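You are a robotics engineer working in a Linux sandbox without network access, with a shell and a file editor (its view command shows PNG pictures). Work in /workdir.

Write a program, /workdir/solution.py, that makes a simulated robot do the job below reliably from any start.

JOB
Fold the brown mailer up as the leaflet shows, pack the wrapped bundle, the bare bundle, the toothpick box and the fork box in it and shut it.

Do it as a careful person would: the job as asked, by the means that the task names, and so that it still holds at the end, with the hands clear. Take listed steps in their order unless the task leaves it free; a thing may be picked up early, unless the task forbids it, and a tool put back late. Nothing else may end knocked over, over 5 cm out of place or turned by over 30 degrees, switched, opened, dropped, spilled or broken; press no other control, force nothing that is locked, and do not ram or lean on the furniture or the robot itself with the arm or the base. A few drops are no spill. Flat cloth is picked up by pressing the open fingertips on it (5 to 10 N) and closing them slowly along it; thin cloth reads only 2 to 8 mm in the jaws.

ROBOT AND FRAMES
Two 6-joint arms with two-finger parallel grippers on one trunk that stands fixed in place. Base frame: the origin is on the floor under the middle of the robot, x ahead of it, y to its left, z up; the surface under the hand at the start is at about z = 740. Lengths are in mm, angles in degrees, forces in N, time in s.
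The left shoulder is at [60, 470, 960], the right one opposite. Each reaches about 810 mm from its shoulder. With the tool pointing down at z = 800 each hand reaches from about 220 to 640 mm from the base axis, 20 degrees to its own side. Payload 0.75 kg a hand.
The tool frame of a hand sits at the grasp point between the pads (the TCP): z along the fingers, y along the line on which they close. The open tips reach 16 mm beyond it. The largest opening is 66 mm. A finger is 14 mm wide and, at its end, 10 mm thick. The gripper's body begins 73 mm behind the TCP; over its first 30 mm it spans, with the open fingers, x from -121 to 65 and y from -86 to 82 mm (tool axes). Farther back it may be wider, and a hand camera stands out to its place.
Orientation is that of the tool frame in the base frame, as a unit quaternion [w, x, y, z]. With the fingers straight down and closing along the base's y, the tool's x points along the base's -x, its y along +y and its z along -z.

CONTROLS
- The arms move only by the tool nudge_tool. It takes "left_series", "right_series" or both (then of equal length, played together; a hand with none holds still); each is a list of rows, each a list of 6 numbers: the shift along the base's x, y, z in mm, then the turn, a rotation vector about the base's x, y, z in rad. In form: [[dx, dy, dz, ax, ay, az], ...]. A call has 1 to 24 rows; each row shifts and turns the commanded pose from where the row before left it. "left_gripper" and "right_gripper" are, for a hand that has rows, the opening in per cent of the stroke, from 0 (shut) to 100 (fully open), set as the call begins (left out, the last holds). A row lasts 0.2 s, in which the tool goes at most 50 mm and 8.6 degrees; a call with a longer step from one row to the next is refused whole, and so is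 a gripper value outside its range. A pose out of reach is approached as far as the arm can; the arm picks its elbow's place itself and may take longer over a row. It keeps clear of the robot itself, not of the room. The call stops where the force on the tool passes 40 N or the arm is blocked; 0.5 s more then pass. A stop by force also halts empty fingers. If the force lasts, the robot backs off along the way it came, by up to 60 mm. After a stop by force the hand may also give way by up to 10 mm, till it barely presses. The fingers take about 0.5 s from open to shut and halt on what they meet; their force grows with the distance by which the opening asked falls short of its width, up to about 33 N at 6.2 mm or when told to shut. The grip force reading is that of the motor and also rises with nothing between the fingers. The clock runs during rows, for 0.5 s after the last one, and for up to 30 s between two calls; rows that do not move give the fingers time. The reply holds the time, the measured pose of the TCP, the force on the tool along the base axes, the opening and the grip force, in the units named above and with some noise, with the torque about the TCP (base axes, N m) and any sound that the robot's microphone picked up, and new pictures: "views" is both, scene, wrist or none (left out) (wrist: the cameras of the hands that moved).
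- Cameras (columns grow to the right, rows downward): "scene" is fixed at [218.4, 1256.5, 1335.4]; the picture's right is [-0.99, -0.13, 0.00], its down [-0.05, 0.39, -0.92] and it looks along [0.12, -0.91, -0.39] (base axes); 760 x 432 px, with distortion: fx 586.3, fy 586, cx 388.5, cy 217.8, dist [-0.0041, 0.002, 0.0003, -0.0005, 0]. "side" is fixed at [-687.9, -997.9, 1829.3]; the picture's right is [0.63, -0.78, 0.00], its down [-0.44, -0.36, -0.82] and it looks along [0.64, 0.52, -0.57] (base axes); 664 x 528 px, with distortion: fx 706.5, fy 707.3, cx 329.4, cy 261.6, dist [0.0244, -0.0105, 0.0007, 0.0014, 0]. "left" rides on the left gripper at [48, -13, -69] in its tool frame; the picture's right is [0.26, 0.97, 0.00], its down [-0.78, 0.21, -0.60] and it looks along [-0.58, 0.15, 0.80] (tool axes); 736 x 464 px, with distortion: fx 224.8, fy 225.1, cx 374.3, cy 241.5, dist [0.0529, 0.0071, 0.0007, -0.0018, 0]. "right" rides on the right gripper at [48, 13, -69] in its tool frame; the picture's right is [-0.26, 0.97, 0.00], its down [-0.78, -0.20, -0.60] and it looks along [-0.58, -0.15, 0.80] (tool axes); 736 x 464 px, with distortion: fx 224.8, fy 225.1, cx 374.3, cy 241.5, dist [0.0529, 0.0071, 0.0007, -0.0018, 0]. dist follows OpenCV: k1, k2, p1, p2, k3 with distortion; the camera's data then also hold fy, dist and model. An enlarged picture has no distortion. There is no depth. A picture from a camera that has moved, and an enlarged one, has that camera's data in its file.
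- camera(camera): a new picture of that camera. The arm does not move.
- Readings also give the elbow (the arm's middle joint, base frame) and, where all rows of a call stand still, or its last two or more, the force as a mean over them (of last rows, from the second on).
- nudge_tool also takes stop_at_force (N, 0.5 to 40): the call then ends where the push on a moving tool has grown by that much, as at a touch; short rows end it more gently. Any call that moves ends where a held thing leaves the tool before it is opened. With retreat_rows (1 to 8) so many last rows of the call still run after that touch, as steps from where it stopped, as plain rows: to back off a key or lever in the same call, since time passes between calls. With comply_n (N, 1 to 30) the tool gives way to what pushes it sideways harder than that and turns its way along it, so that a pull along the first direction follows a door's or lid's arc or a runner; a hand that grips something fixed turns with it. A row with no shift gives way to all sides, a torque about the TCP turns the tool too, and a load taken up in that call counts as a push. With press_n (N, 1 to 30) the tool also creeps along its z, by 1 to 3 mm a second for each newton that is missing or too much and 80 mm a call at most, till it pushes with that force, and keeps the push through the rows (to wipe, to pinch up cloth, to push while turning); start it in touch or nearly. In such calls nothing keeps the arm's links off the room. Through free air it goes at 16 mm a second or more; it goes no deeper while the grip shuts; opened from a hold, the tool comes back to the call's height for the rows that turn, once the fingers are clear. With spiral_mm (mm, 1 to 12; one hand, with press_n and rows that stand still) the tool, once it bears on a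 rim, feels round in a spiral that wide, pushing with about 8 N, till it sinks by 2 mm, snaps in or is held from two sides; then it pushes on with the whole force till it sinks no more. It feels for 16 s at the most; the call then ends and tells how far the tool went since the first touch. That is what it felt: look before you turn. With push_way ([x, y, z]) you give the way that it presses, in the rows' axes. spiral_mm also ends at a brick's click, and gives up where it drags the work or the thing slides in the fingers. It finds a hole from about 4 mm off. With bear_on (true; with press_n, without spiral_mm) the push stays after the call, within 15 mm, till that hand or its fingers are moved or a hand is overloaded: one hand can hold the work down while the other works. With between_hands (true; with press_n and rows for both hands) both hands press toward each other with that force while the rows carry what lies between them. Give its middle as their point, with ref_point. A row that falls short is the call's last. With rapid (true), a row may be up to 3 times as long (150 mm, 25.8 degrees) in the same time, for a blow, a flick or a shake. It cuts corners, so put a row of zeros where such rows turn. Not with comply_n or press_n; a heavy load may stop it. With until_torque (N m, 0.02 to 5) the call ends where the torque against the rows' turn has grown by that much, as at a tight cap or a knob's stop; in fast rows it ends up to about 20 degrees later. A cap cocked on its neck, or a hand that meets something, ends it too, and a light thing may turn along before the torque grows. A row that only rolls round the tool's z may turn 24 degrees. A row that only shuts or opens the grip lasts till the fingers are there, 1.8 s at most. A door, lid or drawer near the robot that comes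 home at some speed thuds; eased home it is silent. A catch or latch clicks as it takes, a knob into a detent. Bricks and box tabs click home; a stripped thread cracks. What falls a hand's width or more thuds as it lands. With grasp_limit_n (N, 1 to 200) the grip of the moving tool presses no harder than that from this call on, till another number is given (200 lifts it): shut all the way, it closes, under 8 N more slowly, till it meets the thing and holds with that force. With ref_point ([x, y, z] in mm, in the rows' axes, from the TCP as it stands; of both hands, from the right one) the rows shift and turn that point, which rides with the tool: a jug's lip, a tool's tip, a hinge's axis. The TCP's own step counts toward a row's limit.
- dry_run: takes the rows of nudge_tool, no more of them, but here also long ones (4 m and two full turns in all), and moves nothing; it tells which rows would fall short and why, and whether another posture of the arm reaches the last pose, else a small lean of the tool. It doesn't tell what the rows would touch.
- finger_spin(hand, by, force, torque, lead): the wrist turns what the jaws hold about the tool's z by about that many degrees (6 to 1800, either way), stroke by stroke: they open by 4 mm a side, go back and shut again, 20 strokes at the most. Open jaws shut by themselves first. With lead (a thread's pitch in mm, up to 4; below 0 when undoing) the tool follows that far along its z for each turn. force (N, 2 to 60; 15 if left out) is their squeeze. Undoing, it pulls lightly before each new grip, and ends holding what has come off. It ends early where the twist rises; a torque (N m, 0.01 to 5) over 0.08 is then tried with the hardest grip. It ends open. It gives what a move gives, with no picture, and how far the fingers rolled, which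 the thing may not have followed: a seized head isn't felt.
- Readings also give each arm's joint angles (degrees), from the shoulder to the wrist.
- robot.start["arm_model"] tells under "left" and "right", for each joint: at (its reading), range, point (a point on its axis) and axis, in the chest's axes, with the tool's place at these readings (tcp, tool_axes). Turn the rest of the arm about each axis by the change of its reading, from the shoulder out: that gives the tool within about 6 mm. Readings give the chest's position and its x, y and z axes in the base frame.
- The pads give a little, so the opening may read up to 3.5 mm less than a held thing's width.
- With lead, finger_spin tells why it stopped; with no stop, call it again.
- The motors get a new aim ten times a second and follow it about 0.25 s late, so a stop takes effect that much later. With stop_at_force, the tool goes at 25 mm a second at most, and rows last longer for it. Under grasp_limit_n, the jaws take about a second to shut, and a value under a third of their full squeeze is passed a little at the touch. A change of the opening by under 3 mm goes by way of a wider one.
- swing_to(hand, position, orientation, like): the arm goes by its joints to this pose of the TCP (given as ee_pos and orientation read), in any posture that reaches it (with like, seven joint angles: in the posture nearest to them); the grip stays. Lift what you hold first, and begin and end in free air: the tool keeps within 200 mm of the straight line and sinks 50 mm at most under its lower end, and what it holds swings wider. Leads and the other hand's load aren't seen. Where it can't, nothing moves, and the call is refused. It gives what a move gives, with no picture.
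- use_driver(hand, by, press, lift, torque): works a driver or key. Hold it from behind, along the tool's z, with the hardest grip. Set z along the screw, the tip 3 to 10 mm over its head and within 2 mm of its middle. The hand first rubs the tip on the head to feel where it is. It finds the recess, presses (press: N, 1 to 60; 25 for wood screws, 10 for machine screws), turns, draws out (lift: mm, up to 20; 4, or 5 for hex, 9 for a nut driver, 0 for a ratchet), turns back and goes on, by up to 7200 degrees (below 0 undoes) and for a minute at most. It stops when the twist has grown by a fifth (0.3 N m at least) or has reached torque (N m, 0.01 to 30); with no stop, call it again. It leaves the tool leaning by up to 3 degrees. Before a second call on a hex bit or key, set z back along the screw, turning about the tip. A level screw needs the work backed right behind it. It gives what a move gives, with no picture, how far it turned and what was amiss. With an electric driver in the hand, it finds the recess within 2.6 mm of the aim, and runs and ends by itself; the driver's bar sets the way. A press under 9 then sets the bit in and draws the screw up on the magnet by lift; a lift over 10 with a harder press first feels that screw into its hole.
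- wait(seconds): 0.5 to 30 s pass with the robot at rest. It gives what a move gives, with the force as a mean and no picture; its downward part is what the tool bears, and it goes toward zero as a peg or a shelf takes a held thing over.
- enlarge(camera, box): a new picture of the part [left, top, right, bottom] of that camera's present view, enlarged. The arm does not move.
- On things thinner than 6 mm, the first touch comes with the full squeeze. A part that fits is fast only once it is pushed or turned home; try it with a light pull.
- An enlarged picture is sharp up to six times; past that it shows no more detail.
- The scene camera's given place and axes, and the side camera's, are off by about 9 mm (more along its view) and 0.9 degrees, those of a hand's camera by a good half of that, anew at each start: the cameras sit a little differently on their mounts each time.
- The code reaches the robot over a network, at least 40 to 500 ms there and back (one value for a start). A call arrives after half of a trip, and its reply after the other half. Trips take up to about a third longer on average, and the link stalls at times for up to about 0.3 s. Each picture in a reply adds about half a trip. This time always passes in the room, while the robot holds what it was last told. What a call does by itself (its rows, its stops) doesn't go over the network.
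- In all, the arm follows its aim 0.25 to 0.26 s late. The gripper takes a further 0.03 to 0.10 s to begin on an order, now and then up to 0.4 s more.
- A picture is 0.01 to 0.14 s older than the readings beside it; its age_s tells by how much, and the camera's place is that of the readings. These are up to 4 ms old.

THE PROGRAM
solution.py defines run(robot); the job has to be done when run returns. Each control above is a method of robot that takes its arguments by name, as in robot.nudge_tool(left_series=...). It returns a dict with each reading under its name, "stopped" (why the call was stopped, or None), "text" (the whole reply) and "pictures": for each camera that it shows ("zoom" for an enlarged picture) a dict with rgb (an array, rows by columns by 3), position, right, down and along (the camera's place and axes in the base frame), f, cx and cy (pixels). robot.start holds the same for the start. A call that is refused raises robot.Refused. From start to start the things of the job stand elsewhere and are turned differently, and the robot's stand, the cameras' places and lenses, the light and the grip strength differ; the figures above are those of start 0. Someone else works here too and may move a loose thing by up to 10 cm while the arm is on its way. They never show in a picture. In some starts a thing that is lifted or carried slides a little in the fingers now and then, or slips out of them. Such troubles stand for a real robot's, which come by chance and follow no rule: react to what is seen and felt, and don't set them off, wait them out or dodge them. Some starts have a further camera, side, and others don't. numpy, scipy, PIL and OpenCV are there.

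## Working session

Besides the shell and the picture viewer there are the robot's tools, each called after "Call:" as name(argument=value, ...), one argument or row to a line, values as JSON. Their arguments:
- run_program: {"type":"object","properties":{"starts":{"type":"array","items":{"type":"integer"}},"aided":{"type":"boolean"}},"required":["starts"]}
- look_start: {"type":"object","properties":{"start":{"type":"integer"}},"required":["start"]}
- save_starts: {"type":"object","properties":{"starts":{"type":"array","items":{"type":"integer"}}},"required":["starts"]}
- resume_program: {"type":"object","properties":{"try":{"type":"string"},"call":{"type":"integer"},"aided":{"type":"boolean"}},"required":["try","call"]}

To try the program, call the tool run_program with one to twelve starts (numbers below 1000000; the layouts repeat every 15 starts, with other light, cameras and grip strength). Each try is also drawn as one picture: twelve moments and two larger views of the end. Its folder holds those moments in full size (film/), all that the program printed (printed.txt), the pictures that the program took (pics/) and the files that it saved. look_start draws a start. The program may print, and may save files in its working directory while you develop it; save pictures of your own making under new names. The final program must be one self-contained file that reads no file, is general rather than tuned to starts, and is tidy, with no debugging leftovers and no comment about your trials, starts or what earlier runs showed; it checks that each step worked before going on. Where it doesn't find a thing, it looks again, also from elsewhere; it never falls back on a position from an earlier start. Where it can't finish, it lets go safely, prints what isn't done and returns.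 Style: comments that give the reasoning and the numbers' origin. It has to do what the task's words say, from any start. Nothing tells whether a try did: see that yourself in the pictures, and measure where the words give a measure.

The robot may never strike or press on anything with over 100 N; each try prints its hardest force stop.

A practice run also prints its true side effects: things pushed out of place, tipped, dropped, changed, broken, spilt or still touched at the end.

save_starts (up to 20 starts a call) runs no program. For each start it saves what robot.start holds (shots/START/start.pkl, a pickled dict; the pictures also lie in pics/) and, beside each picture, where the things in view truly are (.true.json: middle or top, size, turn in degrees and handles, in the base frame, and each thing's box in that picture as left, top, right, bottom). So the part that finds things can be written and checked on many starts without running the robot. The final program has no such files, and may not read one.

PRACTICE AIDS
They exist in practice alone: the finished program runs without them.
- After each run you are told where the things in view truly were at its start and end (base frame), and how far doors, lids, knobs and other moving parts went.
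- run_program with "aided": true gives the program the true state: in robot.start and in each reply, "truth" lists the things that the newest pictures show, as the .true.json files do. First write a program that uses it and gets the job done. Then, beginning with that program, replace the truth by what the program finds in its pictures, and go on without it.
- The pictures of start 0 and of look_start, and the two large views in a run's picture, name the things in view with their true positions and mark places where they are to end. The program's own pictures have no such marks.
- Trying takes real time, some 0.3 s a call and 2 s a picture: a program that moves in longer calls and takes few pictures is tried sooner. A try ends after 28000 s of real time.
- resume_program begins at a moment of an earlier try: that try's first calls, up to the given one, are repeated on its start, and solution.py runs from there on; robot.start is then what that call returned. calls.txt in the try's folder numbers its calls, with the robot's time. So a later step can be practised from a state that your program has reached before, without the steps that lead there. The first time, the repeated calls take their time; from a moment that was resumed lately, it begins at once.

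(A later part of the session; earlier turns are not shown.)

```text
truly, parts that move: brown mailer left outer wall turns from 90 (shut) to 0 (open) degrees: 0 at the start, 0 to 90 on the way, 89.5 at the end; brown mailer left wall top turns from 90 (shut) to 0 (open) degrees: 0 at the start, 0 to 91.9 on the way, 87.6 at the end; brown mailer left front ear turns from 90 (shut) to 0 (open) degrees: -0 at the start, -0 to 130.2 on the way, 89.4 at the end; brown mailer left back ear turns from 90 (shut) to 0 (open) degrees: 0 at the start, -0.5 to 135 on the way, 89.4 at the end; brown mailer left inner wall turns from 90 (shut) to 0 (open) degrees: 0 at the start, 0 to 108.9 on the way, 91.6 at the end; brown mailer front wall turns from 90 (shut) to 0 (open) degrees: -0 at the start, -0 to 130.4 on the way, 83.8 at the end; brown mailer back wall turns from 90 (shut) to 0 (open) degrees: -0 at the start, -0 to 91.1 on the way, 91.1 at the end; brown mailer right front ear turns from 90 (shut) to 0 (open) degrees: -0 at the start, -0 to 130.8 on the way, 89.5 at the end

start 322: the program ran to its end; ended at 1278 s after 446 calls; force stops 0; side effects: none; picture: runs/082_start322/film.png
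truly, at the start (base frame, mm): brown mailer middle [409.0, 1.0, 741.0], turned -89.0 degrees; wrapped bundle middle [488.0, 278.0, 750.0], turned -105.0 degrees; brown mailer inside top [413.0, 1.0, 743.0], turned -89.0 degrees; bare bundle middle [414.0, -311.0, 750.0], turned -84.0 degrees; toothpick box middle [399.0, 433.0, 750.0], turned -28.0 degrees; fork box middle [406.0, -387.0, 750.0], turned 22.0 degrees; brown mailer right front ear middle [328.0, -158.0, 741.0], turned to -0.0 degrees (shut 90.0, open 0.0); brown mailer right outer wall middle [411.0, -165.0, 741.0], turned to 0.0 degrees (shut 90.0, open 0.0); brown mailer right wall top middle [411.0, -197.0, 741.0], turned to 0.0 degrees (shut 90.0, open 0.0); brown mailer front wall middle [325.0, 0.0, 741.0], turned to -0.0 degrees (shut 90.0, open 0.0); brown mailer right inner wall middle [411.0, -229.0, 741.0], turned to 0.0 degrees (shut 90.0, open 0.0); brown mailer right back ear middle [493.0, -157.0, 741.0], turned to 0.0 degrees (shut 90.0, open 0.0); brown mailer left front ear middle [325.0, 158.0, 741.0], turned to -0.0 degrees (shut 90.0, open 0.0); brown mailer left outer wall middle [408.0, 167.0, 741.0], turned to 0.0 degrees (shut 90.0, open 0.0); brown mailer left wall top middle [407.0, 198.0, 741.0], turned to 0.0 degrees (shut 90.0, open 0.0); brown mailer back wall middle [493.0, 1.0, 741.0], turned to -0.0 degrees (shut 90.0, open 0.0)
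truly, at the end (base frame, mm): brown mailer middle [360.0, 40.0, 741.0], turned -90.0 degrees; wrapped bundle middle [399.0, 38.0, 753.0], turned -180.0 degrees; brown mailer inside top [364.0, 40.0, 743.0], turned -90.0 degrees; bare bundle middle [354.0, 41.0, 753.0], turned 0.0 degrees; toothpick box middle [373.0, 100.0, 773.0], turned -90.0 degrees; fork box middle [374.0, -3.0, 773.0], turned 90.0 degrees; brown mailer left wall top middle [359.0, 174.0, 799.0], turned to 87.1 degrees (shut 90.0, open 0.0); brown mailer right wall top middle [361.0, -94.0, 799.0], turned to 79.8 degrees (shut 90.0, open 0.0); brown mailer left front ear middle [325.0, 174.0, 771.0], turned to 89.4 degrees (shut 90.0, open 0.0); brown mailer right front ear middle [327.0, -94.0, 771.0], turned to 89.5 degrees (shut 90.0, open 0.0); brown mailer left lid wing middle [359.0, 165.0, 775.0], turned to 93.3 degrees (shut 90.0, open 0.0); brown mailer left outer wall middle [359.0, 178.0, 770.0], turned to 89.5 degrees (shut 90.0, open 0.0); brown mailer left inner wall middle [359.0, 170.0, 771.0], turned to 92.2 degrees (shut 90.0, open 0.0); brown mailer right lid wing middle [361.0, -84.0, 775.0], turned to 94.9 degrees (shut 90.0, open 0.0); brown mailer right inner wall middle [361.0, -90.0, 772.0], turned to 99.4 degrees (shut 90.0, open 0.0); brown mailer right outer wall middle [361.0, -98.0, 770.0], turned to 89.6 degrees (shut 90.0, open 0.0)
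truly, parts that move: brown mailer right front ear turns from 90 (shut) to 0 (open) degrees: -0 at the start, -0 to 133.1 on the way, 89.5 at the end; brown mailer right outer wall turns from 90 (shut) to 0 (open) degrees: 0 at the start, 0 to 90.8 on the way, 89.6 at the end; brown mailer right wall top turns from 90 (shut) to 0 (open) degrees: 0 at the start, 0 to 81.7 on the way, 79.8 at the end; brown mailer front wall turns from 90 (shut) to 0 (open) degrees: -0 at the start, -0 to 130.9 on the way, 83.8 at the end; brown mailer right inner wall turns from 90 (shut) to 0 (open) degrees: 0 at the start, 0 to 112.4 on the way, 99.4 at the end; brown mailer right back ear turns from 90 (shut) to 0 (open) degrees: 0 at the start, -0.1 to 140.2 on the way, 89.5 at the end; brown mailer left front ear turns from 90 (shut) to 0 (open) degrees: -0 at the start, -0 to 132.1 on the way, 89.4 at the end; brown mailer left outer wall turns from 90 (shut) to 0 (open) degrees: 0 at the start, 0 to 90.3 on the way, 89.5 at the end

start 323: the program ran to its end; ended at 1484 s after 474 calls; force stops 0; side effects: none; picture: runs/082_start323/film.png
truly, at the start (base frame, mm): brown mailer middle [362.0, 15.0, 741.0], turned -82.0 degrees; wrapped bundle middle [416.0, 317.0, 750.0], turned -105.0 degrees; brown mailer inside top [366.0, 15.0, 743.0], turned -82.0 degrees; bare bundle middle [493.0, -303.0, 750.0], turned -83.0 degrees; toothpick box middle [379.0, 445.0, 750.0], turned 5.0 degrees; fork box middle [455.0, -371.0, 750.0], turned -2.0 degrees; brown mailer left outer wall middle [339.0, 179.0, 741.0], turned to 0.0 degrees (shut 90.0, open 0.0); brown mailer left front ear middle [259.0, 161.0, 741.0], turned to -0.0 degrees (shut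 90.0, open 0.0); brown mailer left wall top middle [335.0, 211.0, 741.0], turned to 0.0 degrees (shut 90.0, open 0.0); brown mailer left back ear middle [422.0, 183.0, 741.0], turned to 0.0 degrees (shut 90.0, open 0.0); brown mailer left inner wall middle [331.0, 242.0, 741.0], turned to 0.0 degrees (shut 90.0, open 0.0); brown mailer front wall middle [279.0, 4.0, 741.0], turned to -0.0 degrees (shut 90.0, open 0.0); brown mailer back wall middle [445.0, 26.0, 741.0], turned to -0.0 degrees (shut 90.0, open 0.0); brown mailer right front ear middle [301.0, -153.0, 741.0], turned to -0.0 degrees (shut 90.0, open 0.0); brown mailer left lid wing middle [508.0, 183.0, 741.0], turned to 0.0 degrees (shut 90.0, open 0.0); brown mailer right outer wall middle [384.0, -150.0, 741.0], turned to 0.0 degrees (shut 90.0, open 0.0)
truly, at the end (base frame, mm): brown mailer middle [363.0, 37.0, 741.0], turned -91.0 degrees; wrapped bundle middle [403.0, 35.0, 753.0], turned 179.0 degrees; brown mailer inside top [367.0, 36.0, 743.0], turned -91.0 degrees; bare bundle middle [358.0, 30.0, 753.0], turned -1.0 degrees; toothpick box middle [380.0, 94.0, 773.0], turned -90.0 degrees; fork box middle [377.0, -8.0, 773.0], turned 91.0 degrees; brown mailer left wall top middle [365.0, 171.0, 799.0], turned to 88.2 degrees (shut 90.0, open 0.0); brown mailer right wall top middle [360.0, -98.0, 799.0], turned to 84.2 degrees (shut 90.0, open 0.0); brown mailer left front ear middle [331.0, 171.0, 771.0], turned to 89.4 degrees (shut 90.0, open 0.0); brown mailer right front ear middle [326.0, -97.0, 771.0], turned to 89.4 degrees (shut 90.0, open 0.0); brown mailer left lid wing middle [367.0, 162.0, 775.0], turned to 91.6 degrees (shut 90.0, open 0.0); brown mailer left outer wall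 middle [365.0, 174.0, 770.0], turned to 89.5 degrees (shut 90.0, open 0.0); brown mailer right lid wing middle [362.0, -89.0, 775.0], turned to 91.1 degrees (shut 90.0, open 0.0); brown mailer left inner wall middle [365.0, 167.0, 771.0], turned to 91.1 degrees (shut 90.0, open 0.0); brown mailer right inner wall middle [360.0, -94.0, 771.0], turned to 95.0 degrees (shut 90.0, open 0.0); brown mailer right outer wall middle [360.0, -101.0, 770.0], turned to 89.5 degrees (shut 90.0, open 0.0)
truly, parts that move: brown mailer left outer wall turns from 90 (shut) to 0 (open) degrees: 0 at the start, 0 to 90.2 on the way, 89.5 at the end; brown mailer left front ear turns from 90 (shut) to 0 (open) degrees: -0 at the start, -0 to 132.3 on the way, 89.4 at the end; brown mailer left wall top turns from 90 (shut) to 0 (open) degrees: 0 at the start, -0.1 to 93.1 on the way, 88.2 at the end; brown mailer left back ear turns from 90 (shut) to 0 (open) degrees: 0 at the start, 0 to 135.7 on the way, 89.4 at the end; brown mailer left inner wall turns from 90 (shut) to 0 (open) degrees: 0 at the start, 0 to 108.8 on the way, 91.1 at the end; brown mailer front wall turns from 90 (shut) to 0 (open) degrees: -0 at the start, -0 to 131 on the way, 83.9 at the end; brown mailer back wall turns from 90 (shut) to 0 (open) degrees: -0 at the start, -0 to 89.6 on the way, 89.6 at the end; brown mailer right front ear turns from 90 (shut) to 0 (open) degrees: -0 at the start, -0 to 134.5 on the way, 89.4 at the end

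start 324: the program ran to its end; ended at 1231 s after 441 calls; force stops 0; side effects: none; picture: runs/082_start324/film.png
truly, at the start (base frame, mm): brown mailer middle [370.0, 33.0, 741.0], turned -100.0 degrees; wrapped bundle middle [472.0, 348.0, 750.0], turned -86.0 degrees; brown mailer inside top [374.0, 32.0, 743.0], turned -100.0 degrees; bare bundle middle [412.0, -274.0, 750.0], turned -78.0 degrees; toothpick box middle [310.0, 455.0, 750.0], turned -4.0 degrees; fork box middle [390.0, -369.0, 750.0], turned -3.0 degrees; brown mailer right back ear middle [424.0, -137.0, 741.0], turned to 0.0 degrees (shut 90.0, open 0.0); brown mailer right outer wall middle [341.0, -131.0, 741.0], turned to 0.0 degrees (shut 90.0, open 0.0); brown mailer right wall top middle [336.0, -162.0, 741.0], turned to 0.0 degrees (shut 90.0, open 0.0); brown mailer right inner wall middle [330.0, -193.0, 741.0], turned to 0.0 degrees (shut 90.0, open 0.0); brown mailer right lid wing middle [509.0, -141.0, 741.0], turned to 0.0 degrees (shut 90.0, open 0.0); brown mailer right front ear middle [261.0, -109.0, 741.0], turned to -0.0 degrees (shut 90.0, open 0.0); brown mailer back wall middle [453.0, 18.0, 741.0], turned to -0.0 degrees (shut 90.0, open 0.0); brown mailer lid middle [534.0, 4.0, 741.0], turned to -0.0 degrees (shut 90.0, open 0.0); brown mailer front wall middle [288.0, 47.0, 741.0], turned to -0.0 degrees (shut 90.0, open 0.0); brown mailer left front ear middle [317.0, 203.0, 741.0], turned to -0.0 degrees (shut 90.0, open 0.0)
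truly, at the end (base frame, mm): brown mailer middle [349.0, 31.0, 741.0], turned -91.0 degrees; wrapped bundle middle [389.0, 30.0, 753.0], turned -180.0 degrees; brown mailer inside top [353.0, 31.0, 743.0], turned -91.0 degrees; bare bundle middle [352.0, 31.0, 753.0], turned -1.0 degrees; toothpick box middle [370.0, 88.0, 773.0], turned -91.0 degrees; fork box middle [369.0, -14.0, 773.0], turned 91.0 degrees; brown mailer right wall top middle [348.0, -103.0, 799.0], turned to 79.0 degrees (shut 90.0, open 0.0); brown mailer left wall top middle [350.0, 165.0, 799.0], turned to 86.9 degrees (shut 90.0, open 0.0); brown mailer left front ear middle [316.0, 165.0, 771.0], turned to 89.5 degrees (shut 90.0, open 0.0); brown mailer right front ear middle [314.0, -103.0, 771.0], turned to 89.4 degrees (shut 90.0, open 0.0); brown mailer right inner wall middle [348.0, -100.0, 772.0], turned to 100.2 degrees (shut 90.0, open 0.0); brown mailer right lid wing middle [353.0, -94.0, 775.0], turned to 94.0 degrees (shut 90.0, open 0.0); brown mailer right outer wall middle [348.0, -107.0, 770.0], turned to 89.6 degrees (shut 90.0, open 0.0); brown mailer left lid wing middle [356.0, 156.0, 775.0], turned to 91.5 degrees (shut 90.0, open 0.0); brown mailer left outer wall middle [350.0, 168.0, 770.0], turned to 89.5 degrees (shut 90.0, open 0.0); brown mailer left inner wall middle [350.0, 161.0, 771.0], turned to 92.3 degrees (shut 90.0, open 0.0)
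truly, parts that move: brown mailer right back ear turns from 90 (shut) to 0 (open) degrees: 0 at the start, -1.4 to 143.2 on the way, 89.5 at the end; brown mailer right outer wall turns from 90 (shut) to 0 (open) degrees: 0 at the start, 0 to 89.9 on the way, 89.6 at the end; brown mailer right wall top turns from 90 (shut) to 0 (open) degrees: 0 at the start, 0 to 81.6 on the way, 79 at the end; brown mailer right inner wall turns from 90 (shut) to 0 (open) degrees: 0 at the start, 0 to 111.8 on the way, 100.2 at the end; brown mailer right lid wing turns from 90 (shut) to 0 (open) degrees: 0 at the start, 0 to 157.2 on the way, 94 at the end; brown mailer right front ear turns from 90 (shut) to 0 (open) degrees: -0 at the start, -0 to 135.5 on the way, 89.4 at the end; brown mailer back wall turns from 90 (shut) to 0 (open) degrees: -0 at the start, -0 to 91.3 on the way, 86.3 at the end; brown mailer lid turns from 90 (shut) to 0 (open) degrees: -0 at the start, -4.2 to 96.1 on the way, 96.1 at the end

start 325: the program ran to its end; ended at 1540 s after 480 calls; force stops 0; side effects: none; picture: runs/082_start325/film.png
truly, at the start (base frame, mm): brown mailer middle [389.0, 60.0, 741.0], turned -104.0 degrees; wrapped bundle middle [438.0, 356.0, 750.0], turned -86.0 degrees; brown mailer inside top [393.0, 59.0, 743.0], turned -104.0 degrees; bare bundle middle [535.0, -312.0, 750.0], turned -96.0 degrees; toothpick box middle [331.0, 457.0, 750.0], turned -25.0 degrees; fork box middle [341.0, -411.0, 750.0], turned 4.0 degrees; brown mailer right front ear middle [271.0, -74.0, 741.0], turned to -0.0 degrees (shut 90.0, open 0.0); brown mailer right outer wall middle [350.0, -101.0, 741.0], turned to 0.0 degrees (shut 90.0, open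 0.0); brown mailer right wall top middle [343.0, -132.0, 741.0], turned to 0.0 degrees (shut 90.0, open 0.0); brown mailer right inner wall middle [335.0, -162.0, 741.0], turned to 0.0 degrees (shut 90.0, open 0.0); brown mailer left front ear middle [345.0, 234.0, 741.0], turned to -0.0 degrees (shut 90.0, open 0.0); brown mailer left outer wall middle [428.0, 222.0, 741.0], turned to 0.0 degrees (shut 90.0, open 0.0); brown mailer left wall top middle [435.0, 253.0, 741.0], turned to 0.0 degrees (shut 90.0, open 0.0); brown mailer front wall middle [307.0, 80.0, 741.0], turned to -0.0 degrees (shut 90.0, open 0.0); brown mailer left inner wall middle [442.0, 283.0, 741.0], turned to 0.0 degrees (shut 90.0, open 0.0); brown mailer right back ear middle [432.0, -113.0, 741.0], turned to 0.0 degrees (shut 90.0, open 0.0)
truly, at the end (base frame, mm): brown mailer middle [367.0, 26.0, 741.0], turned -86.0 degrees; wrapped bundle middle [407.0, 26.0, 753.0], turned -177.0 degrees; brown mailer inside top [371.0, 27.0, 743.0], turned -86.0 degrees; bare bundle middle [367.0, 23.0, 753.0], turned 3.0 degrees; toothpick box middle [381.0, 84.0, 773.0], turned -87.0 degrees; fork box middle [389.0, -17.0, 773.0], turned 95.0 degrees; brown mailer right wall top middle [375.0, -107.0, 799.0], turned to 78.4 degrees (shut 90.0, open 0.0); brown mailer left wall top middle [358.0, 160.0, 799.0], turned to 87.6 degrees (shut 90.0, open 0.0); brown mailer left front ear middle [324.0, 158.0, 771.0], turned to 89.4 degrees (shut 90.0, open 0.0); brown mailer right front ear middle [341.0, -109.0, 771.0], turned to 89.5 degrees (shut 90.0, open 0.0); brown mailer left lid wing middle [359.0, 152.0, 775.0], turned to 91.8 degrees (shut 90.0, open 0.0); brown mailer right lid wing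 middle [375.0, -100.0, 775.0], turned to 89.0 degrees (shut 90.0, open 0.0); brown mailer right inner wall middle [375.0, -104.0, 772.0], turned to 100.7 degrees (shut 90.0, open 0.0); brown mailer right outer wall middle [375.0, -111.0, 770.0], turned to 89.6 degrees (shut 90.0, open 0.0); brown mailer left outer wall middle [358.0, 164.0, 770.0], turned to 89.5 degrees (shut 90.0, open 0.0); brown mailer left inner wall middle [359.0, 157.0, 771.0], turned to 91.7 degrees (shut 90.0, open 0.0)
truly, parts that move: brown mailer right front ear turns from 90 (shut) to 0 (open) degrees: -0 at the start, -0.1 to 132.8 on the way, 89.5 at the end; brown mailer right outer wall turns from 90 (shut) to 0 (open) degrees: 0 at the start, 0 to 90.8 on the way, 89.6 at the end; brown mailer right wall top turns from 90 (shut) to 0 (open) degrees: 0 at the start, -0.1 to 80.5 on the way, 78.4 at the end; brown mailer right inner wall turns from 90 (shut) to 0 (open) degrees: 0 at the start, 0 to 111.1 on the way, 100.7 at the end; brown mailer left front ear turns from 90 (shut) to 0 (open) degrees: -0 at the start, -0 to 134.3 on the way, 89.4 at the end; brown mailer left outer wall turns from 90 (shut) to 0 (open) degrees: 0 at the start, 0 to 90.1 on the way, 89.5 at the end; brown mailer left wall top turns from 90 (shut) to 0 (open) degrees: 0 at the start, -0.1 to 93 on the way, 87.6 at the end; brown mailer front wall turns from 90 (shut) to 0 (open) degrees: -0 at the start, -0 to 130.8 on the way, 84 at the end

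start 326: the program ran to its end; ended at 1354 s after 448 calls; force stops 0; side effects: none; picture: runs/082_start326/film.png
truly, at the start (base frame, mm): brown mailer middle [375.0, 36.0, 741.0], turned -88.0 degrees; wrapped bundle middle [442.0, 320.0, 750.0], turned -114.0 degrees; brown mailer inside top [379.0, 37.0, 743.0], turned -88.0 degrees; bare bundle middle [519.0, -213.0, 750.0], turned -70.0 degrees; toothpick box middle [456.0, 453.0, 750.0], turned -21.0 degrees; fork box middle [508.0, -319.0, 750.0], turned -12.0 degrees; brown mailer left outer wall middle [369.0, 202.0, 741.0], turned to 0.0 degrees (shut 90.0, open 0.0); brown mailer left wall top middle [368.0, 234.0, 741.0], turned to 0.0 degrees (shut 90.0, open 0.0); brown mailer left inner wall middle [367.0, 265.0, 741.0], turned to 0.0 degrees (shut 90.0, open 0.0); brown mailer left front ear middle [287.0, 192.0, 741.0], turned to -0.0 degrees (shut 90.0, open 0.0); brown mailer left back ear middle [452.0, 198.0, 741.0], turned to 0.0 degrees (shut 90.0, open 0.0); brown mailer left lid wing middle [537.0, 189.0, 741.0], turned to 0.0 degrees (shut 90.0, open 0.0); brown mailer front wall middle [291.0, 33.0, 741.0], turned to -0.0 degrees (shut 90.0, open 0.0); brown mailer back wall middle [459.0, 40.0, 741.0], turned to -0.0 degrees (shut 90.0, open 0.0); brown mailer right front ear middle [298.0, -125.0, 741.0], turned to -0.0 degrees (shut 90.0, open 0.0); brown mailer right outer wall middle [381.0, -129.0, 741.0], turned to 0.0 degrees (shut 90.0, open 0.0)
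truly, at the end (base frame, mm): brown mailer middle [267.0, 411.0, 741.0], turned -76.0 degrees; wrapped bundle middle [306.0, 422.0, 753.0], turned -167.0 degrees; brown mailer inside top [271.0, 412.0, 743.0], turned -76.0 degrees; bare bundle middle [280.0, 411.0, 753.0], turned 14.0 degrees; toothpick box middle [284.0, 477.0, 773.0], turned -76.0 degrees; fork box middle [308.0, 375.0, 773.0], turned 105.0 degrees; brown mailer right lid wing middle [319.0, 285.0, 845.0], turned to 66.8 degrees (shut 90.0, open 0.0); brown mailer tuck flap middle [266.0, 411.0, 902.0], turned to 73.3 degrees (shut 90.0, open 0.0); brown mailer right wall top middle [299.0, 280.0, 798.0], turned to 93.2 degrees (shut 90.0, open 0.0); brown mailer lid middle [306.0, 420.0, 850.0], turned to 16.6 degrees (shut 90.0, open 0.0); brown mailer right inner wall middle [298.0, 284.0, 770.0], turned to 86.1 degrees (shut 90.0, open 0.0); brown mailer right outer wall middle [299.0, 277.0, 770.0], turned to 89.5 degrees (shut 90.0, open 0.0); brown mailer right front ear middle [268.0, 273.0, 769.0], turned to 89.5 degrees (shut 90.0, open 0.0); brown mailer back wall middle [321.0, 424.0, 770.0], turned to 90.1 degrees (shut 90.0, open 0.0); brown mailer front wall middle [213.0, 398.0, 770.0], turned to 89.1 degrees (shut 90.0, open 0.0); brown mailer left lid wing middle [257.0, 538.0, 845.0], turned to 90.3 degrees (shut 90.0, open 0.0)
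truly, parts that move: brown mailer left outer wall turns from 90 (shut) to 0 (open) degrees: 0 at the start, 0 to 90.4 on the way, 89.5 at the end; brown mailer left wall top turns from 90 (shut) to 0 (open) degrees: 0 at the start, -0.1 to 92.3 on the way, 87.2 at the end; brown mailer left inner wall turns from 90 (shut) to 0 (open) degrees: 0 at the start, 0 to 108.4 on the way, 92 at the end; brown mailer left front ear turns from 90 (shut) to 0 (open) degrees: -0 at the start, -0 to 136.5 on the way, 89.4 at the end; brown mailer left back ear turns from 90 (shut) to 0 (open) degrees: 0 at the start, 0 to 137 on the way, 89.4 at the end; brown mailer left lid wing turns from 90 (shut) to 0 (open) degrees: 0 at the start, 0 to 151.6 on the way, 90.3 at the end; brown mailer front wall turns from 90 (shut) to 0 (open) degrees: -0 at the start, -0 to 130.7 on the way, 89.1 at the end; brown mailer back wall turns from 90 (shut) to 0 (open) degrees: -0 at the start, -0 to 91.4 on the way, 90.1 at the end

start 327: the program ran to its end; ended at 1291 s after 439 calls; force stops 0; side effects: none; picture: runs/082_start327/film.png
truly, at the start (base frame, mm): brown mailer middle [355.0, 32.0, 741.0], turned -105.0 degrees; wrapped bundle middle [401.0, 352.0, 750.0], turned -95.0 degrees; brown mailer inside top [358.0, 31.0, 743.0], turned -105.0 degrees; bare bundle middle [521.0, -320.0, 750.0], turned -86.0 degrees; toothpick box middle [345.0, 469.0, 750.0], turned -34.0 degrees; fork box middle [434.0, -434.0, 750.0], turned -26.0 degrees; brown mailer left outer wall middle [398.0, 192.0, 741.0], turned to 0.0 degrees (shut 90.0, open 0.0); brown mailer left wall top middle [407.0, 223.0, 741.0], turned to 0.0 degrees (shut 90.0, open 0.0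); brown mailer left inner wall middle [415.0, 253.0, 741.0], turned to 0.0 degrees (shut 90.0, open 0.0); brown mailer left front ear middle [317.0, 207.0, 741.0], turned to -0.0 degrees (shut 90.0, open 0.0); brown mailer left back ear middle [476.0, 163.0, 741.0], turned to 0.0 degrees (shut 90.0, open 0.0); brown mailer right outer wall middle [311.0, -128.0, 741.0], turned to 0.0 degrees (shut 90.0, open 0.0); brown mailer right wall top middle [303.0, -159.0, 741.0], turned to 0.0 degrees (shut 90.0, open 0.0); brown mailer right inner wall middle [294.0, -189.0, 741.0], turned to 0.0 degrees (shut 90.0, open 0.0); brown mailer right back ear middle [393.0, -142.0, 741.0], turned to 0.0 degrees (shut 90.0, open 0.0); brown mailer right front ear middle [233.0, -99.0, 741.0], turned to -0.0 degrees (shut 90.0, open 0.0)
truly, at the end (base frame, mm): brown mailer middle [366.0, 43.0, 741.0], turned -89.0 degrees; wrapped bundle middle [405.0, 42.0, 753.0], turned -179.0 degrees; brown mailer inside top [370.0, 43.0, 743.0], turned -89.0 degrees; bare bundle middle [362.0, 41.0, 753.0], turned 0.0 degrees; toothpick box middle [379.0, 103.0, 773.0], turned -89.0 degrees; fork box middle [379.0, -3.0, 773.0], turned 92.0 degrees; brown mailer left wall top middle [363.0, 177.0, 799.0], turned to 87.3 degrees (shut 90.0, open 0.0); brown mailer right wall top middle [369.0, -92.0, 799.0], turned to 82.5 degrees (shut 90.0, open 0.0); brown mailer left front ear middle [328.0, 176.0, 771.0], turned to 89.6 degrees (shut 90.0, open 0.0); brown mailer right front ear middle [334.0, -92.0, 771.0], turned to 89.4 degrees (shut 90.0, open 0.0); brown mailer left lid wing middle [363.0, 167.0, 775.0], turned to 95.0 degrees (shut 90.0, open 0.0); brown mailer right lid wing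 middle [369.0, -83.0, 775.0], turned to 89.8 degrees (shut 90.0, open 0.0); brown mailer left outer wall middle [363.0, 180.0, 770.0], turned to 89.5 degrees (shut 90.0, open 0.0); brown mailer left inner wall middle [363.0, 173.0, 771.0], turned to 91.9 degrees (shut 90.0, open 0.0); brown mailer right inner wall middle [368.0, -88.0, 771.0], turned to 96.7 degrees (shut 90.0, open 0.0); brown mailer right outer wall middle [369.0, -95.0, 770.0], turned to 89.6 degrees (shut 90.0, open 0.0)
truly, parts that move: brown mailer left outer wall turns from 90 (shut) to 0 (open) degrees: 0 at the start, 0 to 89.8 on the way, 89.5 at the end; brown mailer left wall top turns from 90 (shut) to 0 (open) degrees: 0 at the start, 0 to 92.5 on the way, 87.3 at the end; brown mailer left inner wall turns from 90 (shut) to 0 (open) degrees: 0 at the start, 0 to 107.5 on the way, 91.9 at the end; brown mailer left front ear turns from 90 (shut) to 0 (open) degrees: -0 at the start, -0 to 127.7 on the way, 89.6 at the end; brown mailer left back ear turns from 90 (shut) to 0 (open) degrees: 0 at the start, -0.1 to 135.9 on the way, 89.5 at the end; brown mailer right outer wall turns from 90 (shut) to 0 (open) degrees: 0 at the start, 0 to 90.8 on the way, 89.6 at the end; brown mailer right wall top turns from 90 (shut) to 0 (open) degrees: 0 at the start, -0.1 to 84.4 on the way, 82.5 at the end; brown mailer right inner wall turns from 90 (shut) to 0 (open) degrees: 0 at the start, 0 to 110.7 on the way, 96.7 at the end

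start 328: the program ran to its end; ended at 1301 s after 467 calls; force stops 0; side effects: none; picture: runs/082_start328/film.png
truly, at the start (base frame, mm): brown mailer middle [372.0, -4.0, 741.0], turned -95.0 degrees; wrapped bundle middle [518.0, 333.0, 750.0], turned -109.0 degrees; brown mailer inside top [376.0, -4.0, 743.0], turned -95.0 degrees; bare bundle middle [397.0, -315.0, 750.0], turned -86.0 degrees; toothpick box middle [442.0, 469.0, 750.0], turned 22.0 degrees; fork box middle [456.0, -373.0, 750.0], turned 1.0 degrees; brown mailer right outer wall middle [358.0, -169.0, 741.0], turned to 0.0 degrees (shut 90.0, open 0.0); brown mailer right front ear middle [276.0, -155.0, 741.0], turned to -0.0 degrees (shut 90.0, open 0.0); brown mailer right wall top middle [355.0, -201.0, 741.0], turned to 0.0 degrees (shut 90.0, open 0.0); brown mailer right inner wall middle [353.0, -232.0, 741.0], turned to 0.0 degrees (shut 90.0, open 0.0); brown mailer right back ear middle [441.0, -169.0, 741.0], turned to 0.0 degrees (shut 90.0, open 0.0); brown mailer front wall middle [288.0, 3.0, 741.0], turned to -0.0 degrees (shut 90.0, open 0.0); brown mailer left front ear middle [303.0, 161.0, 741.0], turned to -0.0 degrees (shut 90.0, open 0.0); brown mailer left outer wall middle [386.0, 161.0, 741.0], turned to 0.0 degrees (shut 90.0, open 0.0); brown mailer left wall top middle [389.0, 193.0, 741.0], turned to 0.0 degrees (shut 90.0, open 0.0); brown mailer left inner wall middle [391.0, 224.0, 741.0], turned to 0.0 degrees (shut 90.0, open 0.0)
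truly, at the end (base frame, mm): brown mailer middle [360.0, 38.0, 741.0], turned -87.0 degrees; wrapped bundle middle [401.0, 36.0, 753.0], turned -177.0 degrees; brown mailer inside top [364.0, 38.0, 743.0], turned -87.0 degrees; bare bundle middle [355.0, 33.0, 753.0], turned 2.0 degrees; toothpick box middle [368.0, 97.0, 773.0], turned -87.0 degrees; fork box middle [377.0, -8.0, 773.0], turned 94.0 degrees; brown mailer right wall top middle [367.0, -97.0, 799.0], turned to 81.3 degrees (shut 90.0, open 0.0); brown mailer left wall top middle [353.0, 172.0, 799.0], turned to 87.9 degrees (shut 90.0, open 0.0); brown mailer right front ear middle [333.0, -98.0, 771.0], turned to 89.4 degrees (shut 90.0, open 0.0); brown mailer left front ear middle [319.0, 170.0, 771.0], turned to 89.4 degrees (shut 90.0, open 0.0); brown mailer right lid wing middle [368.0, -89.0, 775.0], turned to 89.0 degrees (shut 90.0, open 0.0); brown mailer left lid wing middle [355.0, 161.0, 775.0], turned to 96.2 degrees (shut 90.0, open 0.0); brown mailer right inner wall middle [367.0, -93.0, 772.0], turned to 97.9 degrees (shut 90.0, open 0.0); brown mailer right outer wall middle [367.0, -100.0, 770.0], turned to 89.6 degrees (shut 90.0, open 0.0); brown mailer left outer wall middle [353.0, 175.0, 770.0], turned to 89.5 degrees (shut 90.0, open 0.0); brown mailer left inner wall middle [354.0, 168.0, 771.0], turned to 91.4 degrees (shut 90.0, open 0.0)
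truly, parts that move: brown mailer right outer wall turns from 90 (shut) to 0 (open) degrees: 0 at the start, 0 to 90.4 on the way, 89.6 at the end; brown mailer right front ear turns from 90 (shut) to 0 (open) degrees: -0 at the start, -0.1 to 134.9 on the way, 89.4 at the end; brown mailer right wall top turns from 90 (shut) to 0 (open) degrees: 0 at the start, 0 to 83.2 on the way, 81.3 at the end; brown mailer right inner wall turns from 90 (shut) to 0 (open) degrees: 0 at the start, 0 to 111.7 on the way, 97.9 at the end; brown mailer right back ear turns from 90 (shut) to 0 (open) degrees: 0 at the start, -0.9 to 139 on the way, 89.5 at the end; brown mailer front wall turns from 90 (shut) to 0 (open) degrees: -0 at the start, -0 to 130.1 on the way, 83.8 at the end; brown mailer left front ear turns from 90 (shut) to 0 (open) degrees: -0 at the start, -0 to 135.2 on the way, 89.4 at the end; brown mailer left outer wall turns from 90 (shut) to 0 (open) degrees: 0 at the start, 0 to 90.3 on the way, 89.5 at the end

start 329: the program ran to its end; ended at 1350 s after 444 calls; force stops 0; side effects: none; picture: runs/082_start329/film.png
truly, at the start (base frame, mm): brown mailer middle [355.0, 4.0, 741.0], turned -96.0 degrees; wrapped bundle middle [426.0, 353.0, 750.0], turned -83.0 degrees; brown mailer inside top [359.0, 3.0, 743.0], turned -96.0 degrees; bare bundle middle [498.0, -296.0, 750.0], turned -77.0 degrees; toothpick box middle [376.0, 447.0, 750.0], turned 6.0 degrees; fork box middle [335.0, -407.0, 750.0], turned 6.0 degrees; brown mailer left outer wall middle [373.0, 169.0, 741.0], turned to 0.0 degrees (shut 90.0, open 0.0); brown mailer left wall top middle [376.0, 201.0, 741.0], turned to 0.0 degrees (shut 90.0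, open 0.0); brown mailer left inner wall middle [379.0, 232.0, 741.0], turned to 0.0 degrees (shut 90.0, open 0.0); brown mailer left back ear middle [454.0, 152.0, 741.0], turned to 0.0 degrees (shut 90.0, open 0.0); brown mailer left front ear middle [290.0, 170.0, 741.0], turned to -0.0 degrees (shut 90.0, open 0.0); brown mailer left lid wing middle [537.0, 132.0, 741.0], turned to 0.0 degrees (shut 90.0, open 0.0); brown mailer back wall middle [439.0, -5.0, 741.0], turned to -0.0 degrees (shut 90.0, open 0.0); brown mailer front wall middle [271.0, 13.0, 741.0], turned to -0.0 degrees (shut 90.0, open 0.0); brown mailer right outer wall middle [337.0, -161.0, 741.0], turned to 0.0 degrees (shut 90.0, open 0.0); brown mailer right wall top middle [334.0, -193.0, 741.0], turned to 0.0 degrees (shut 90.0, open 0.0)
truly, at the end (base frame, mm): brown mailer middle [357.0, 38.0, 741.0], turned -87.0 degrees; wrapped bundle middle [397.0, 39.0, 753.0], turned -177.0 degrees; brown mailer inside top [361.0, 38.0, 743.0], turned -87.0 degrees; bare bundle middle [353.0, 34.0, 753.0], turned 1.0 degrees; toothpick box middle [371.0, 96.0, 773.0], turned -87.0 degrees; fork box middle [373.0, -6.0, 773.0], turned 94.0 degrees; brown mailer left wall top middle [350.0, 172.0, 799.0], turned to 87.4 degrees (shut 90.0, open 0.0); brown mailer right wall top middle [364.0, -96.0, 799.0], turned to 79.2 degrees (shut 90.0, open 0.0); brown mailer left front ear middle [315.0, 170.0, 771.0], turned to 89.4 degrees (shut 90.0, open 0.0); brown mailer right front ear middle [330.0, -98.0, 771.0], turned to 89.4 degrees (shut 90.0, open 0.0); brown mailer left lid wing middle [352.0, 162.0, 775.0], turned to 95.7 degrees (shut 90.0, open 0.0); brown mailer left outer wall middle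 [349.0, 175.0, 770.0], turned to 89.5 degrees (shut 90.0, open 0.0); brown mailer left inner wall middle [350.0, 168.0, 771.0], turned to 91.9 degrees (shut 90.0, open 0.0); brown mailer right lid wing middle [365.0, -88.0, 775.0], turned to 88.9 degrees (shut 90.0, open 0.0); brown mailer right inner wall middle [363.0, -92.0, 772.0], turned to 100.0 degrees (shut 90.0, open 0.0); brown mailer right outer wall middle [364.0, -99.0, 770.0], turned to 89.6 degrees (shut 90.0, open 0.0)
truly, parts that move: brown mailer left outer wall turns from 90 (shut) to 0 (open) degrees: 0 at the start, 0 to 90.4 on the way, 89.5 at the end; brown mailer left wall top turns from 90 (shut) to 0 (open) degrees: 0 at the start, 0 to 92.3 on the way, 87.4 at the end; brown mailer left inner wall turns from 90 (shut) to 0 (open) degrees: 0 at the start, 0 to 109.2 on the way, 91.9 at the end; brown mailer left back ear turns from 90 (shut) to 0 (open) degrees: 0 at the start, 0 to 138.3 on the way, 89.4 at the end; brown mailer left front ear turns from 90 (shut) to 0 (open) degrees: -0 at the start, -0 to 130.3 on the way, 89.4 at the end; brown mailer left lid wing turns from 90 (shut) to 0 (open) degrees: 0 at the start, 0 to 159.9 on the way, 95.7 at the end; brown mailer back wall turns from 90 (shut) to 0 (open) degrees: -0 at the start, -0 to 90.3 on the way, 89.6 at the end; brown mailer front wall turns from 90 (shut) to 0 (open) degrees: -0 at the start, -0 to 130.8 on the way, 83.7 at the end

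start 330: the program ran to its end; ended at 248 s after 92 calls; force stops 0; side effects: none; picture: runs/082_start330/film.png
truly, at the start (base frame, mm): brown mailer middle [378.0, 29.0, 741.0], turned -99.0 degrees; wrapped bundle middle [467.0, 352.0, 750.0], turned -87.0 degrees; brown mailer inside top [382.0, 28.0, 743.0], turned -99.0 degrees; bare bundle middle [467.0, -279.0, 750.0], turned -101.0 degrees; toothpick box middle [389.0, 453.0, 750.0], turned 21.0 degrees; fork box middle [321.0, -402.0, 750.0], turned -8.0 degrees; brown mailer right outer wall middle [352.0, -135.0, 741.0], turned to 0.0 degrees (shut 90.0, open 0.0); brown mailer right wall top middle [347.0, -167.0, 741.0], turned to 0.0 degrees (shut 90.0, open 0.0); brown mailer right front ear middle [271.0, -115.0, 741.0], turned to -0.0 degrees (shut 90.0, open 0.0); brown mailer right inner wall middle [342.0, -198.0, 741.0], turned to 0.0 degrees (shut 90.0, open 0.0); brown mailer right back ear middle [434.0, -141.0, 741.0], turned to 0.0 degrees (shut 90.0, open 0.0); brown mailer left front ear middle [321.0, 198.0, 741.0], turned to -0.0 degrees (shut 90.0, open 0.0); brown mailer left outer wall middle [404.0, 193.0, 741.0], turned to 0.0 degrees (shut 90.0, open 0.0); brown mailer left wall top middle [409.0, 224.0, 741.0], turned to 0.0 degrees (shut 90.0, open 0.0); brown mailer left inner wall middle [414.0, 255.0, 741.0], turned to 0.0 degrees (shut 90.0, open 0.0); brown mailer front wall middle [295.0, 42.0, 741.0], turned to -0.0 degrees (shut 90.0, open 0.0)
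truly, at the end (base frame, mm): brown mailer middle [389.0, 32.0, 770.0], turned -89.0 degrees; wrapped bundle middle [467.0, 352.0, 750.0], turned -87.0 degrees; brown mailer inside top [393.0, 32.0, 770.0], turned -89.0 degrees; bare bundle middle [467.0, -279.0, 750.0], turned -101.0 degrees; toothpick box middle [389.0, 453.0, 750.0], turned 21.0 degrees; fork box middle [321.0, -402.0, 750.0], turned -8.0 degrees; brown mailer left front ear middle [316.0, 190.0, 813.0], turned to 0.0 degrees (shut 90.0, open 0.0); brown mailer right front ear middle [320.0, -127.0, 813.0], turned to 0.0 degrees (shut 90.0, open 0.0); brown mailer left outer wall middle [387.0, 198.0, 771.0], turned to 0.2 degrees (shut 90.0, open 0.0); brown mailer right outer wall middle [391.0, -134.0, 771.0], turned to 0.1 degrees (shut 90.0, open 0.0); brown mailer left wall top middle [387.0, 230.0, 771.0], turned to -0.0 degrees (shut 90.0, open 0.0); brown mailer right wall top middle [392.0, -166.0, 771.0], turned to -0.0 degrees (shut 90.0, open 0.0); brown mailer left inner wall middle [386.0, 261.0, 771.0], turned to -0.0 degrees (shut 90.0, open 0.0); brown mailer front wall middle [317.0, 31.0, 814.0], turned to 1.3 degrees (shut 90.0, open 0.0); brown mailer right inner wall middle [392.0, -197.0, 771.0], turned to -0.0 degrees (shut 90.0, open 0.0); brown mailer left back ear middle [462.0, 192.0, 742.0], turned to 0.1 degrees (shut 90.0, open 0.0)
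truly, parts that move: brown mailer right outer wall turns from 90 (shut) to 0 (open) degrees: 0 at the start, 0 to 0.1 on the way, 0.1 at the end; brown mailer right wall top turns from 90 (shut) to 0 (open) degrees: 0 at the start, 0 to 0 on the way, -0 at the end; brown mailer right front ear turns from 90 (shut) to 0 (open) degrees: -0 at the start, -0 to -0 on the way, 0 at the end; brown mailer right inner wall turns from 90 (shut) to 0 (open) degrees: 0 at the start, 0 to 0 on the way, -0 at the end; brown mailer right back ear turns from 90 (shut) to 0 (open) degrees: 0 at the start, 0 to 0.1 on the way, 0 at the end; brown mailer left front ear turns from 90 (shut) to 0 (open) degrees: -0 at the start, -0 to -0 on the way, 0 at the end; brown mailer left outer wall turns from 90 (shut) to 0 (open) degrees: 0 at the start, 0 to 0.2 on the way, 0.2 at the end; brown mailer left wall top turns from 90 (shut) to 0 (open) degrees: 0 at the start, 0 to 0 on the way, -0 at the end
```

```bash
cd /workdir; F='s/ (Ltop|Rtop|Linner|Rinner)=[0-9\/]+//g'; echo == 319; awk '/STEP wrapped/{f=1} f' runs/082_start319/log.txt | sed -E "$F" | cut -c1-170 | head -30; echo == 330; sed -E "$F" runs/082_start330/log.txt | cut -c1-200; for n in 320 326; do echo == $n; awk '/STEP shut/{f=1} f' runs/082_start$n/log.txt | sed -E "$F" | grep -v '^CK' | cut -c1-200 | head -42; done
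```

```text
== 319
STEP wrapped bundle t=760
seek wrapped bundle left 0.92 off [1 1 0] -0 t0
 look 0 0.75 off [1 1 0] -0 t0
 look 1 0.70 off [0 1 0] -0 t0
 gripped [-1.3 -0.6 8.7] 25.20 off [-1  0  0] -0 t0
 in jaws 0.68 [-2.1 0.5 11.0] -0.38 off [ 3 -1 -1] 0 t12
LOOK #264 0.021 [370.8 48.5] 4.2 err [1.3 -0.7] 0.3 | | 368,48,741/4/0
 placed 0.71 [33.7 -1.5 13.0] off [ 4 -1  0] 1 t0
STEP bare bundle t=801
seek bare bundle right 0.46 off [37 -9  0] 1 t0
 look 0 0.43 off [-1 -1  0] -0 t0
STEP bare bundle t=811
seek bare bundle right 0.56 off [-1 -2  0] 1 t0
 look 0 0.47 off [-1 -1  0] -0 t0
STEP bare bundle t=819
seek bare bundle right 0.40 off [-2 -3  0] 1 t0
seek bare bundle left 0.00 true [ 129 -364   10] yaw -96 tilt 0
seek bare bundle right 0.46 off [-1 -2  0] -0 t0
 look 0 0.41 off [-1 -1  0] 0 t0
STEP bare bundle t=832
seek bare bundle right 0.50 off [-3 -2  0] 1 t0
 look 0 0.47 off [-1 -1  0] 0 t0
STEP bare bundle t=840
seek bare bundle right 0.36 off [37 -8  0] 0 t0
seek bare bundle left 0.00 true [ 129 -364   10] yaw -96 tilt 0
seek bare bundle right 0.42 off [ 0 -2  0] -0 t0
 look 0 0.39 off [-1  0  0] -1 t0
TROUBLE the bare bundle is not packed
SNAP 1 trouble  L [0.9 0.3 2.1] op65.9 R [1.0 -0.0 0.2] op46.5
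== 330
find 0.93
mount 1.00 [4.2 -1.4 -1.0 0.0 -0.0 0.4]
mount 1.00 [-0.1 3.0 -4.1 0.2 0.0 -0.1]
survey 12 [2.0 1.9 2.4 1.7 2.9 2.1 1.6 1.5 1.9 2.6 2.4 2.2] [382.6 25.0] -9.67 [1.2 0.6 -0.6 -2.2 -1.9 0.7] [-0.4 0.6 -0.4 -1.3 0.7 2.4]
bias [4.9 -3.6] -0.68
CK 19 real 73
STEP line up the mailer t=26
clamp -1.63 -2.54 [0.2 -0.5 0.5] [-1.1 0.3 0.4]
LOOK #28 0.010 [385.1 30.4] -0.1 err [0.3 0.6] 0.1 | | 380,33,742/1/0
CK 28 real 100
STEP fold the front and back walls t=47
butt -1.10 -0.65
lift -0.16 back=4 | 381,33,746/1/4
LOOK #47 0.094 [384.9 32.0] 0.1 back=32/31 rock=32/-99 | front=1 back=31 lid=1 | 389,33,771/1/32
HALT the front edge has not stayed up
LOOK #57 0.048 [385.4 29.7] 0.2 front=-0/1 back=32/31 rock=32/-99 | | 388,33,771/1/31
CK 57 real 260
STEP fold the front and back walls t=138
LOOK #64 0.095 [385.5 30.9] 0.1 back=31/31 rock=32/-99 | | 389,32,771/1/31
HALT the front edge has not stayed up
LOOK #74 0.047 [386.9 28.7] 0.0 front=-0/1 back=31/30 rock=32/-99 | 
CK 74 real 355
STEP fold the front and back walls t=190
LOOK #81 0.094 [386.1 30.9] 0.0 back=31/30 rock=32/-99 | 
HALT the front edge has not stayed up
LOOK #91 0.047 [386.7 28.9] 0.1 front=-1/1 back=31/30 rock=31/-99 | | 389,32,770/1/31
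CK 91 real 439
TROUBLE could not fold the front and back walls
SNAP 1 trouble  L [-0.7 0.3 -0.9] op66.0 R [0.8 -1.1 0.3] op65.6
== 320
STEP shut the lid t=1025
STEP line up the mailer t=1030
clamp 24 24 [0.7 -3.1 1.3] [1.0 4.8 0.9]
LOOK #342 0.013 [361.9 35.4] 3.9 err [2.6 -0.8] 0.1 | | 359,38,741/4/0
STEP right wing t=1047
right wing 138.00 Rwing=146 lid=-4 | 358,39,741/4/0
LOOK #363 0.011 [360.0 37.4] 3.9 err [1.7 -0.8] 0.1 back=86/85 Rwing=88/87 | Rwing=87 lid=-1 | 358,40,741/4/0
LOOK #368 0.022 [358.7 37.0] 3.9 err [0.5 -1.1] 0.1 Rwing=87/87 | 
STEP left wing t=1141
left wing 138.00 Lwing=155 back=88 lid=-4
LOOK #391 0.013 [359.6 37.4] 3.9 err [1.4 -0.8] 0.1 back=89/88 Lwing=85/93 | Lwing=93 lid=-1
LOOK #396 0.032 [358.9 37.5] 3.9 err [0.6 -0.7] 0.2 Lwing=94/93 | 
pinch 2.00 | 357,39,742/4/0
LOOK #418 0.001 [357.1 37.6] 3.7 err [0.9 -1.5] -0.1 lid=32/32 tuck=41/41 | back=91 lid=32 tuck=41 | 356,41,741/4/0
[128.0 183.9 18.0 2.0] err [-8.0 -0.8 -7.3] -0.31 Rwing=88 lid=45 tuck=44 | 358,41,741/4/0
[132.7 203.6 16.0 2.0] err [-6.7 0.5 -6.3] -0.28 lid=50 tuck=52 | 360,42,741/5/0
[137.3 223.3 14.0 2.0] err [-7.6 0.7 -5.4] -0.29 lid=57 tuck=53 | 361,43,742/5/0
[142.0 243.0 12.0 2.0] err [0.2 1.2 -1.5] -0.14 Rwing=88 lid=66 tuck=42 | 362,43,741/4/0
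[145 255 2 3] err [14.5 7.0 -3.0] -0.36 lid=67 | 362,44,741/4/0
[151 261 8 6] err [14.4 8.1 -8.3] -0.36 lid=77
[157 267 14 6] err [16.0 8.2 -7.0] -0.36 lid=84 tuck=41 | 362,45,741/4/0
[163 273 20 6] err [19.0 7.6 2.9] -0.59 lid=85 tuck=34 | 362,44,741/4/0
LOOK #429 0.095 [362.2 43.8] 3.8 err [-0.3 1.5] 0.2 lid=85/85 tuck=104/34 | 
HALT the tuck is not inside the front wall
LOOK #440 0.001 [316.0 209.3] -21.1 err [0.1 -0.7] -0.0 lid=53/53 tuck=35/36 | lid=53 tuck=36 | 315,212,741/-21/0
STEP shut the lid t=1384
pinch 2.10 | 314,212,741/-21/0
LOOK #459 0.001 [314.0 271.0] -28.1 err [-0.7 0.8] -0.1 lid=41/53 tuck=36/39 | Rwing=87 tuck=39 | 313,272,741/-28/0
[134.7 186.8 18.0 2.0] err [-8.2 3.7 -9.0] 1.43 Rwing=88 tuck=38 | 315,271,741/-27/0
[137.2 205.5 16.0 2.0] err [-8.0 3.1 -7.3] 1.39 lid=58 | 323,267,741/-24/0
[139.6 224.3 14.0 2.0] err [-3.1 2.6 -3.7] 1.32 lid=61 | 335,261,741/-19/0
[142.0 243.0 12.0 2.0] err [1.4 3.2 0.1] 1.32 lid=64 | 348,257,741/-15/0
[145 255 2 3] err [4.6 2.5 1.2] 1.19 lid=67 | 352,254,741/-13/0
[151 261 8 6] err [3.2 2.2 -1.8] 1.19 lid=73 | 353,254,741/-13/0
[157 267 14 6] err [3.5 2.0 0.2] 1.11 lid=78
[163 273 20 6] err [4.5 2.2 1.7] 1.07 Rwing=89 lid=82
LOOK #471 0.026 [342.5 262.7] -17.0 err [-13.8 7.7] -3.9 lid=55/82 tuck=105/38 | 
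HALT the tuck is not inside the front wall
LOOK #482 0.002 [365.7 250.5] -15.3 err [-0.5 0.6] -0.2 lid=53/53 tuck=40/41 | Rwing=88 lid=53 tuck=41 | 365,252,741/-15/0
STEP shut the lid t=1535
HALT the right arm does not reach far enough
LOOK #495 0.007 [364.4 246.8] -14.3 err [0.8 0.5] 0.1 lid=50/53 tuck=39/40 | tuck=40 | 362,248,741/-14/0
== 326
STEP shut the lid t=981
STEP line up the mailer t=985
clamp 24 24 [0.4 -4.8 3.7] [-1.2 3.5 1.7]
LOOK #344 0.002 [362.4 34.8] 4.2 err [3.2 1.1] 0.2 | | 360,33,741/3/0
STEP right wing t=1001
right wing 138.00 back=86 Rwing=150 lid=-4 | 360,35,741/3/0
LOOK #365 0.001 [360.5 36.9] 4.2 err [2.2 0.7] 0.2 back=87/86 Rwing=85/89 | Rwing=89 lid=-1 | 359,36,741/3/0
LOOK #370 0.002 [359.0 36.6] 4.0 err [0.4 0.5] 0.1 Rwing=89/89 | 
STEP left wing t=1090
left wing 138.00 Lwing=152 back=86 lid=-4 | 359,34,741/3/0
LOOK #393 0.001 [360.4 34.6] 4.1 err [2.0 -0.0] 0.1 back=88/86 Lwing=86/91 | Lwing=91 lid=-1
LOOK #398 0.005 [358.7 34.3] 4.0 err [0.4 -0.1] 0.1 Lwing=92/91 | 
pinch 2.00 tuck=-0 | 359,33,742/3/0
LOOK #420 0.045 [363.4 34.1] 4.0 err [1.3 -0.7] -0.1 lid=31/29 tuck=45/48 | back=91 Rfront_ear=90 lid=29 tuck=48 | 363,34,741/3/0
[126.5 185.4 18.0 2.0] err [-5.9 -1.9 0.5] 1.15 lid=37 tuck=52
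[131.7 204.6 16.0 2.0] err [-8.3 -2.4 -6.2] 1.27 lid=45 tuck=67 | 363,33,742/4/0
[136.8 223.8 14.0 2.0] err [-5.0 -2.2 0.3] 1.17 lid=47 tuck=77
[142.0 243.0 12.0 2.0] err [-2.8 -2.3 2.1] 1.17 lid=50 tuck=94
[145 255 2 3] err [0.6 -1.9 4.8] 1.21 tuck=113 | 364,33,742/4/0
[151 261 8 6] err [3.2 -0.2 -0.8] 1.10 lid=54 tuck=121 | 364,34,742/4/0
[157 267 14 6] err [13.4 2.6 2.5] 1.03 lid=53 tuck=136 | 363,35,741/3/0
[163 273 20 6] err [19.1 4.0 5.6] 0.93 lid=55 tuck=137 | 363,36,741/3/0
LOOK #431 0.014 [363.3 36.4] 3.8 err [1.3 -0.2] 0.0 lid=54/55 tuck=104/136 | tuck=136
HALT the tuck is not inside the front wall
  #436 t=1310.6 L [-46.6 252.5 114.9] err [3.4 -2.5 -0.1] F [0 -1 2] op 52.6 R [64.5 -106.4 4.6] err [0.9 -1.8 -1.9] F [11 6 -1] STOPPED stopped in row 3 (left hand): the held thing left the tool; the
LOOK #443 0.219 [242.6 285.0] 87.1 err [-15.3 -57.3] 77.9 front=84/89 lid=56/15 tuck=79/78 Rwing=89/47 | front=89 Rwing=47 lid=15 tuck=78 | 253,345,741/9/0
LOOK #447 0.212 [288.6 356.8] 2.8 err [12.9 -58.3] -11.5 front=84/89 lid=72/17 tuck=75/73 Rwing=89/67 | back=90 Rwing=67 lid=17 tuck=73 | 267,411,741/14/0
TROUBLE the mailer is not as expected, and its shape cannot be made out
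SNAP 1 trouble  L [0.2 -0.7 -1.8] op66.0 R [-1.5 -1.5 -1.4] op66.2
```

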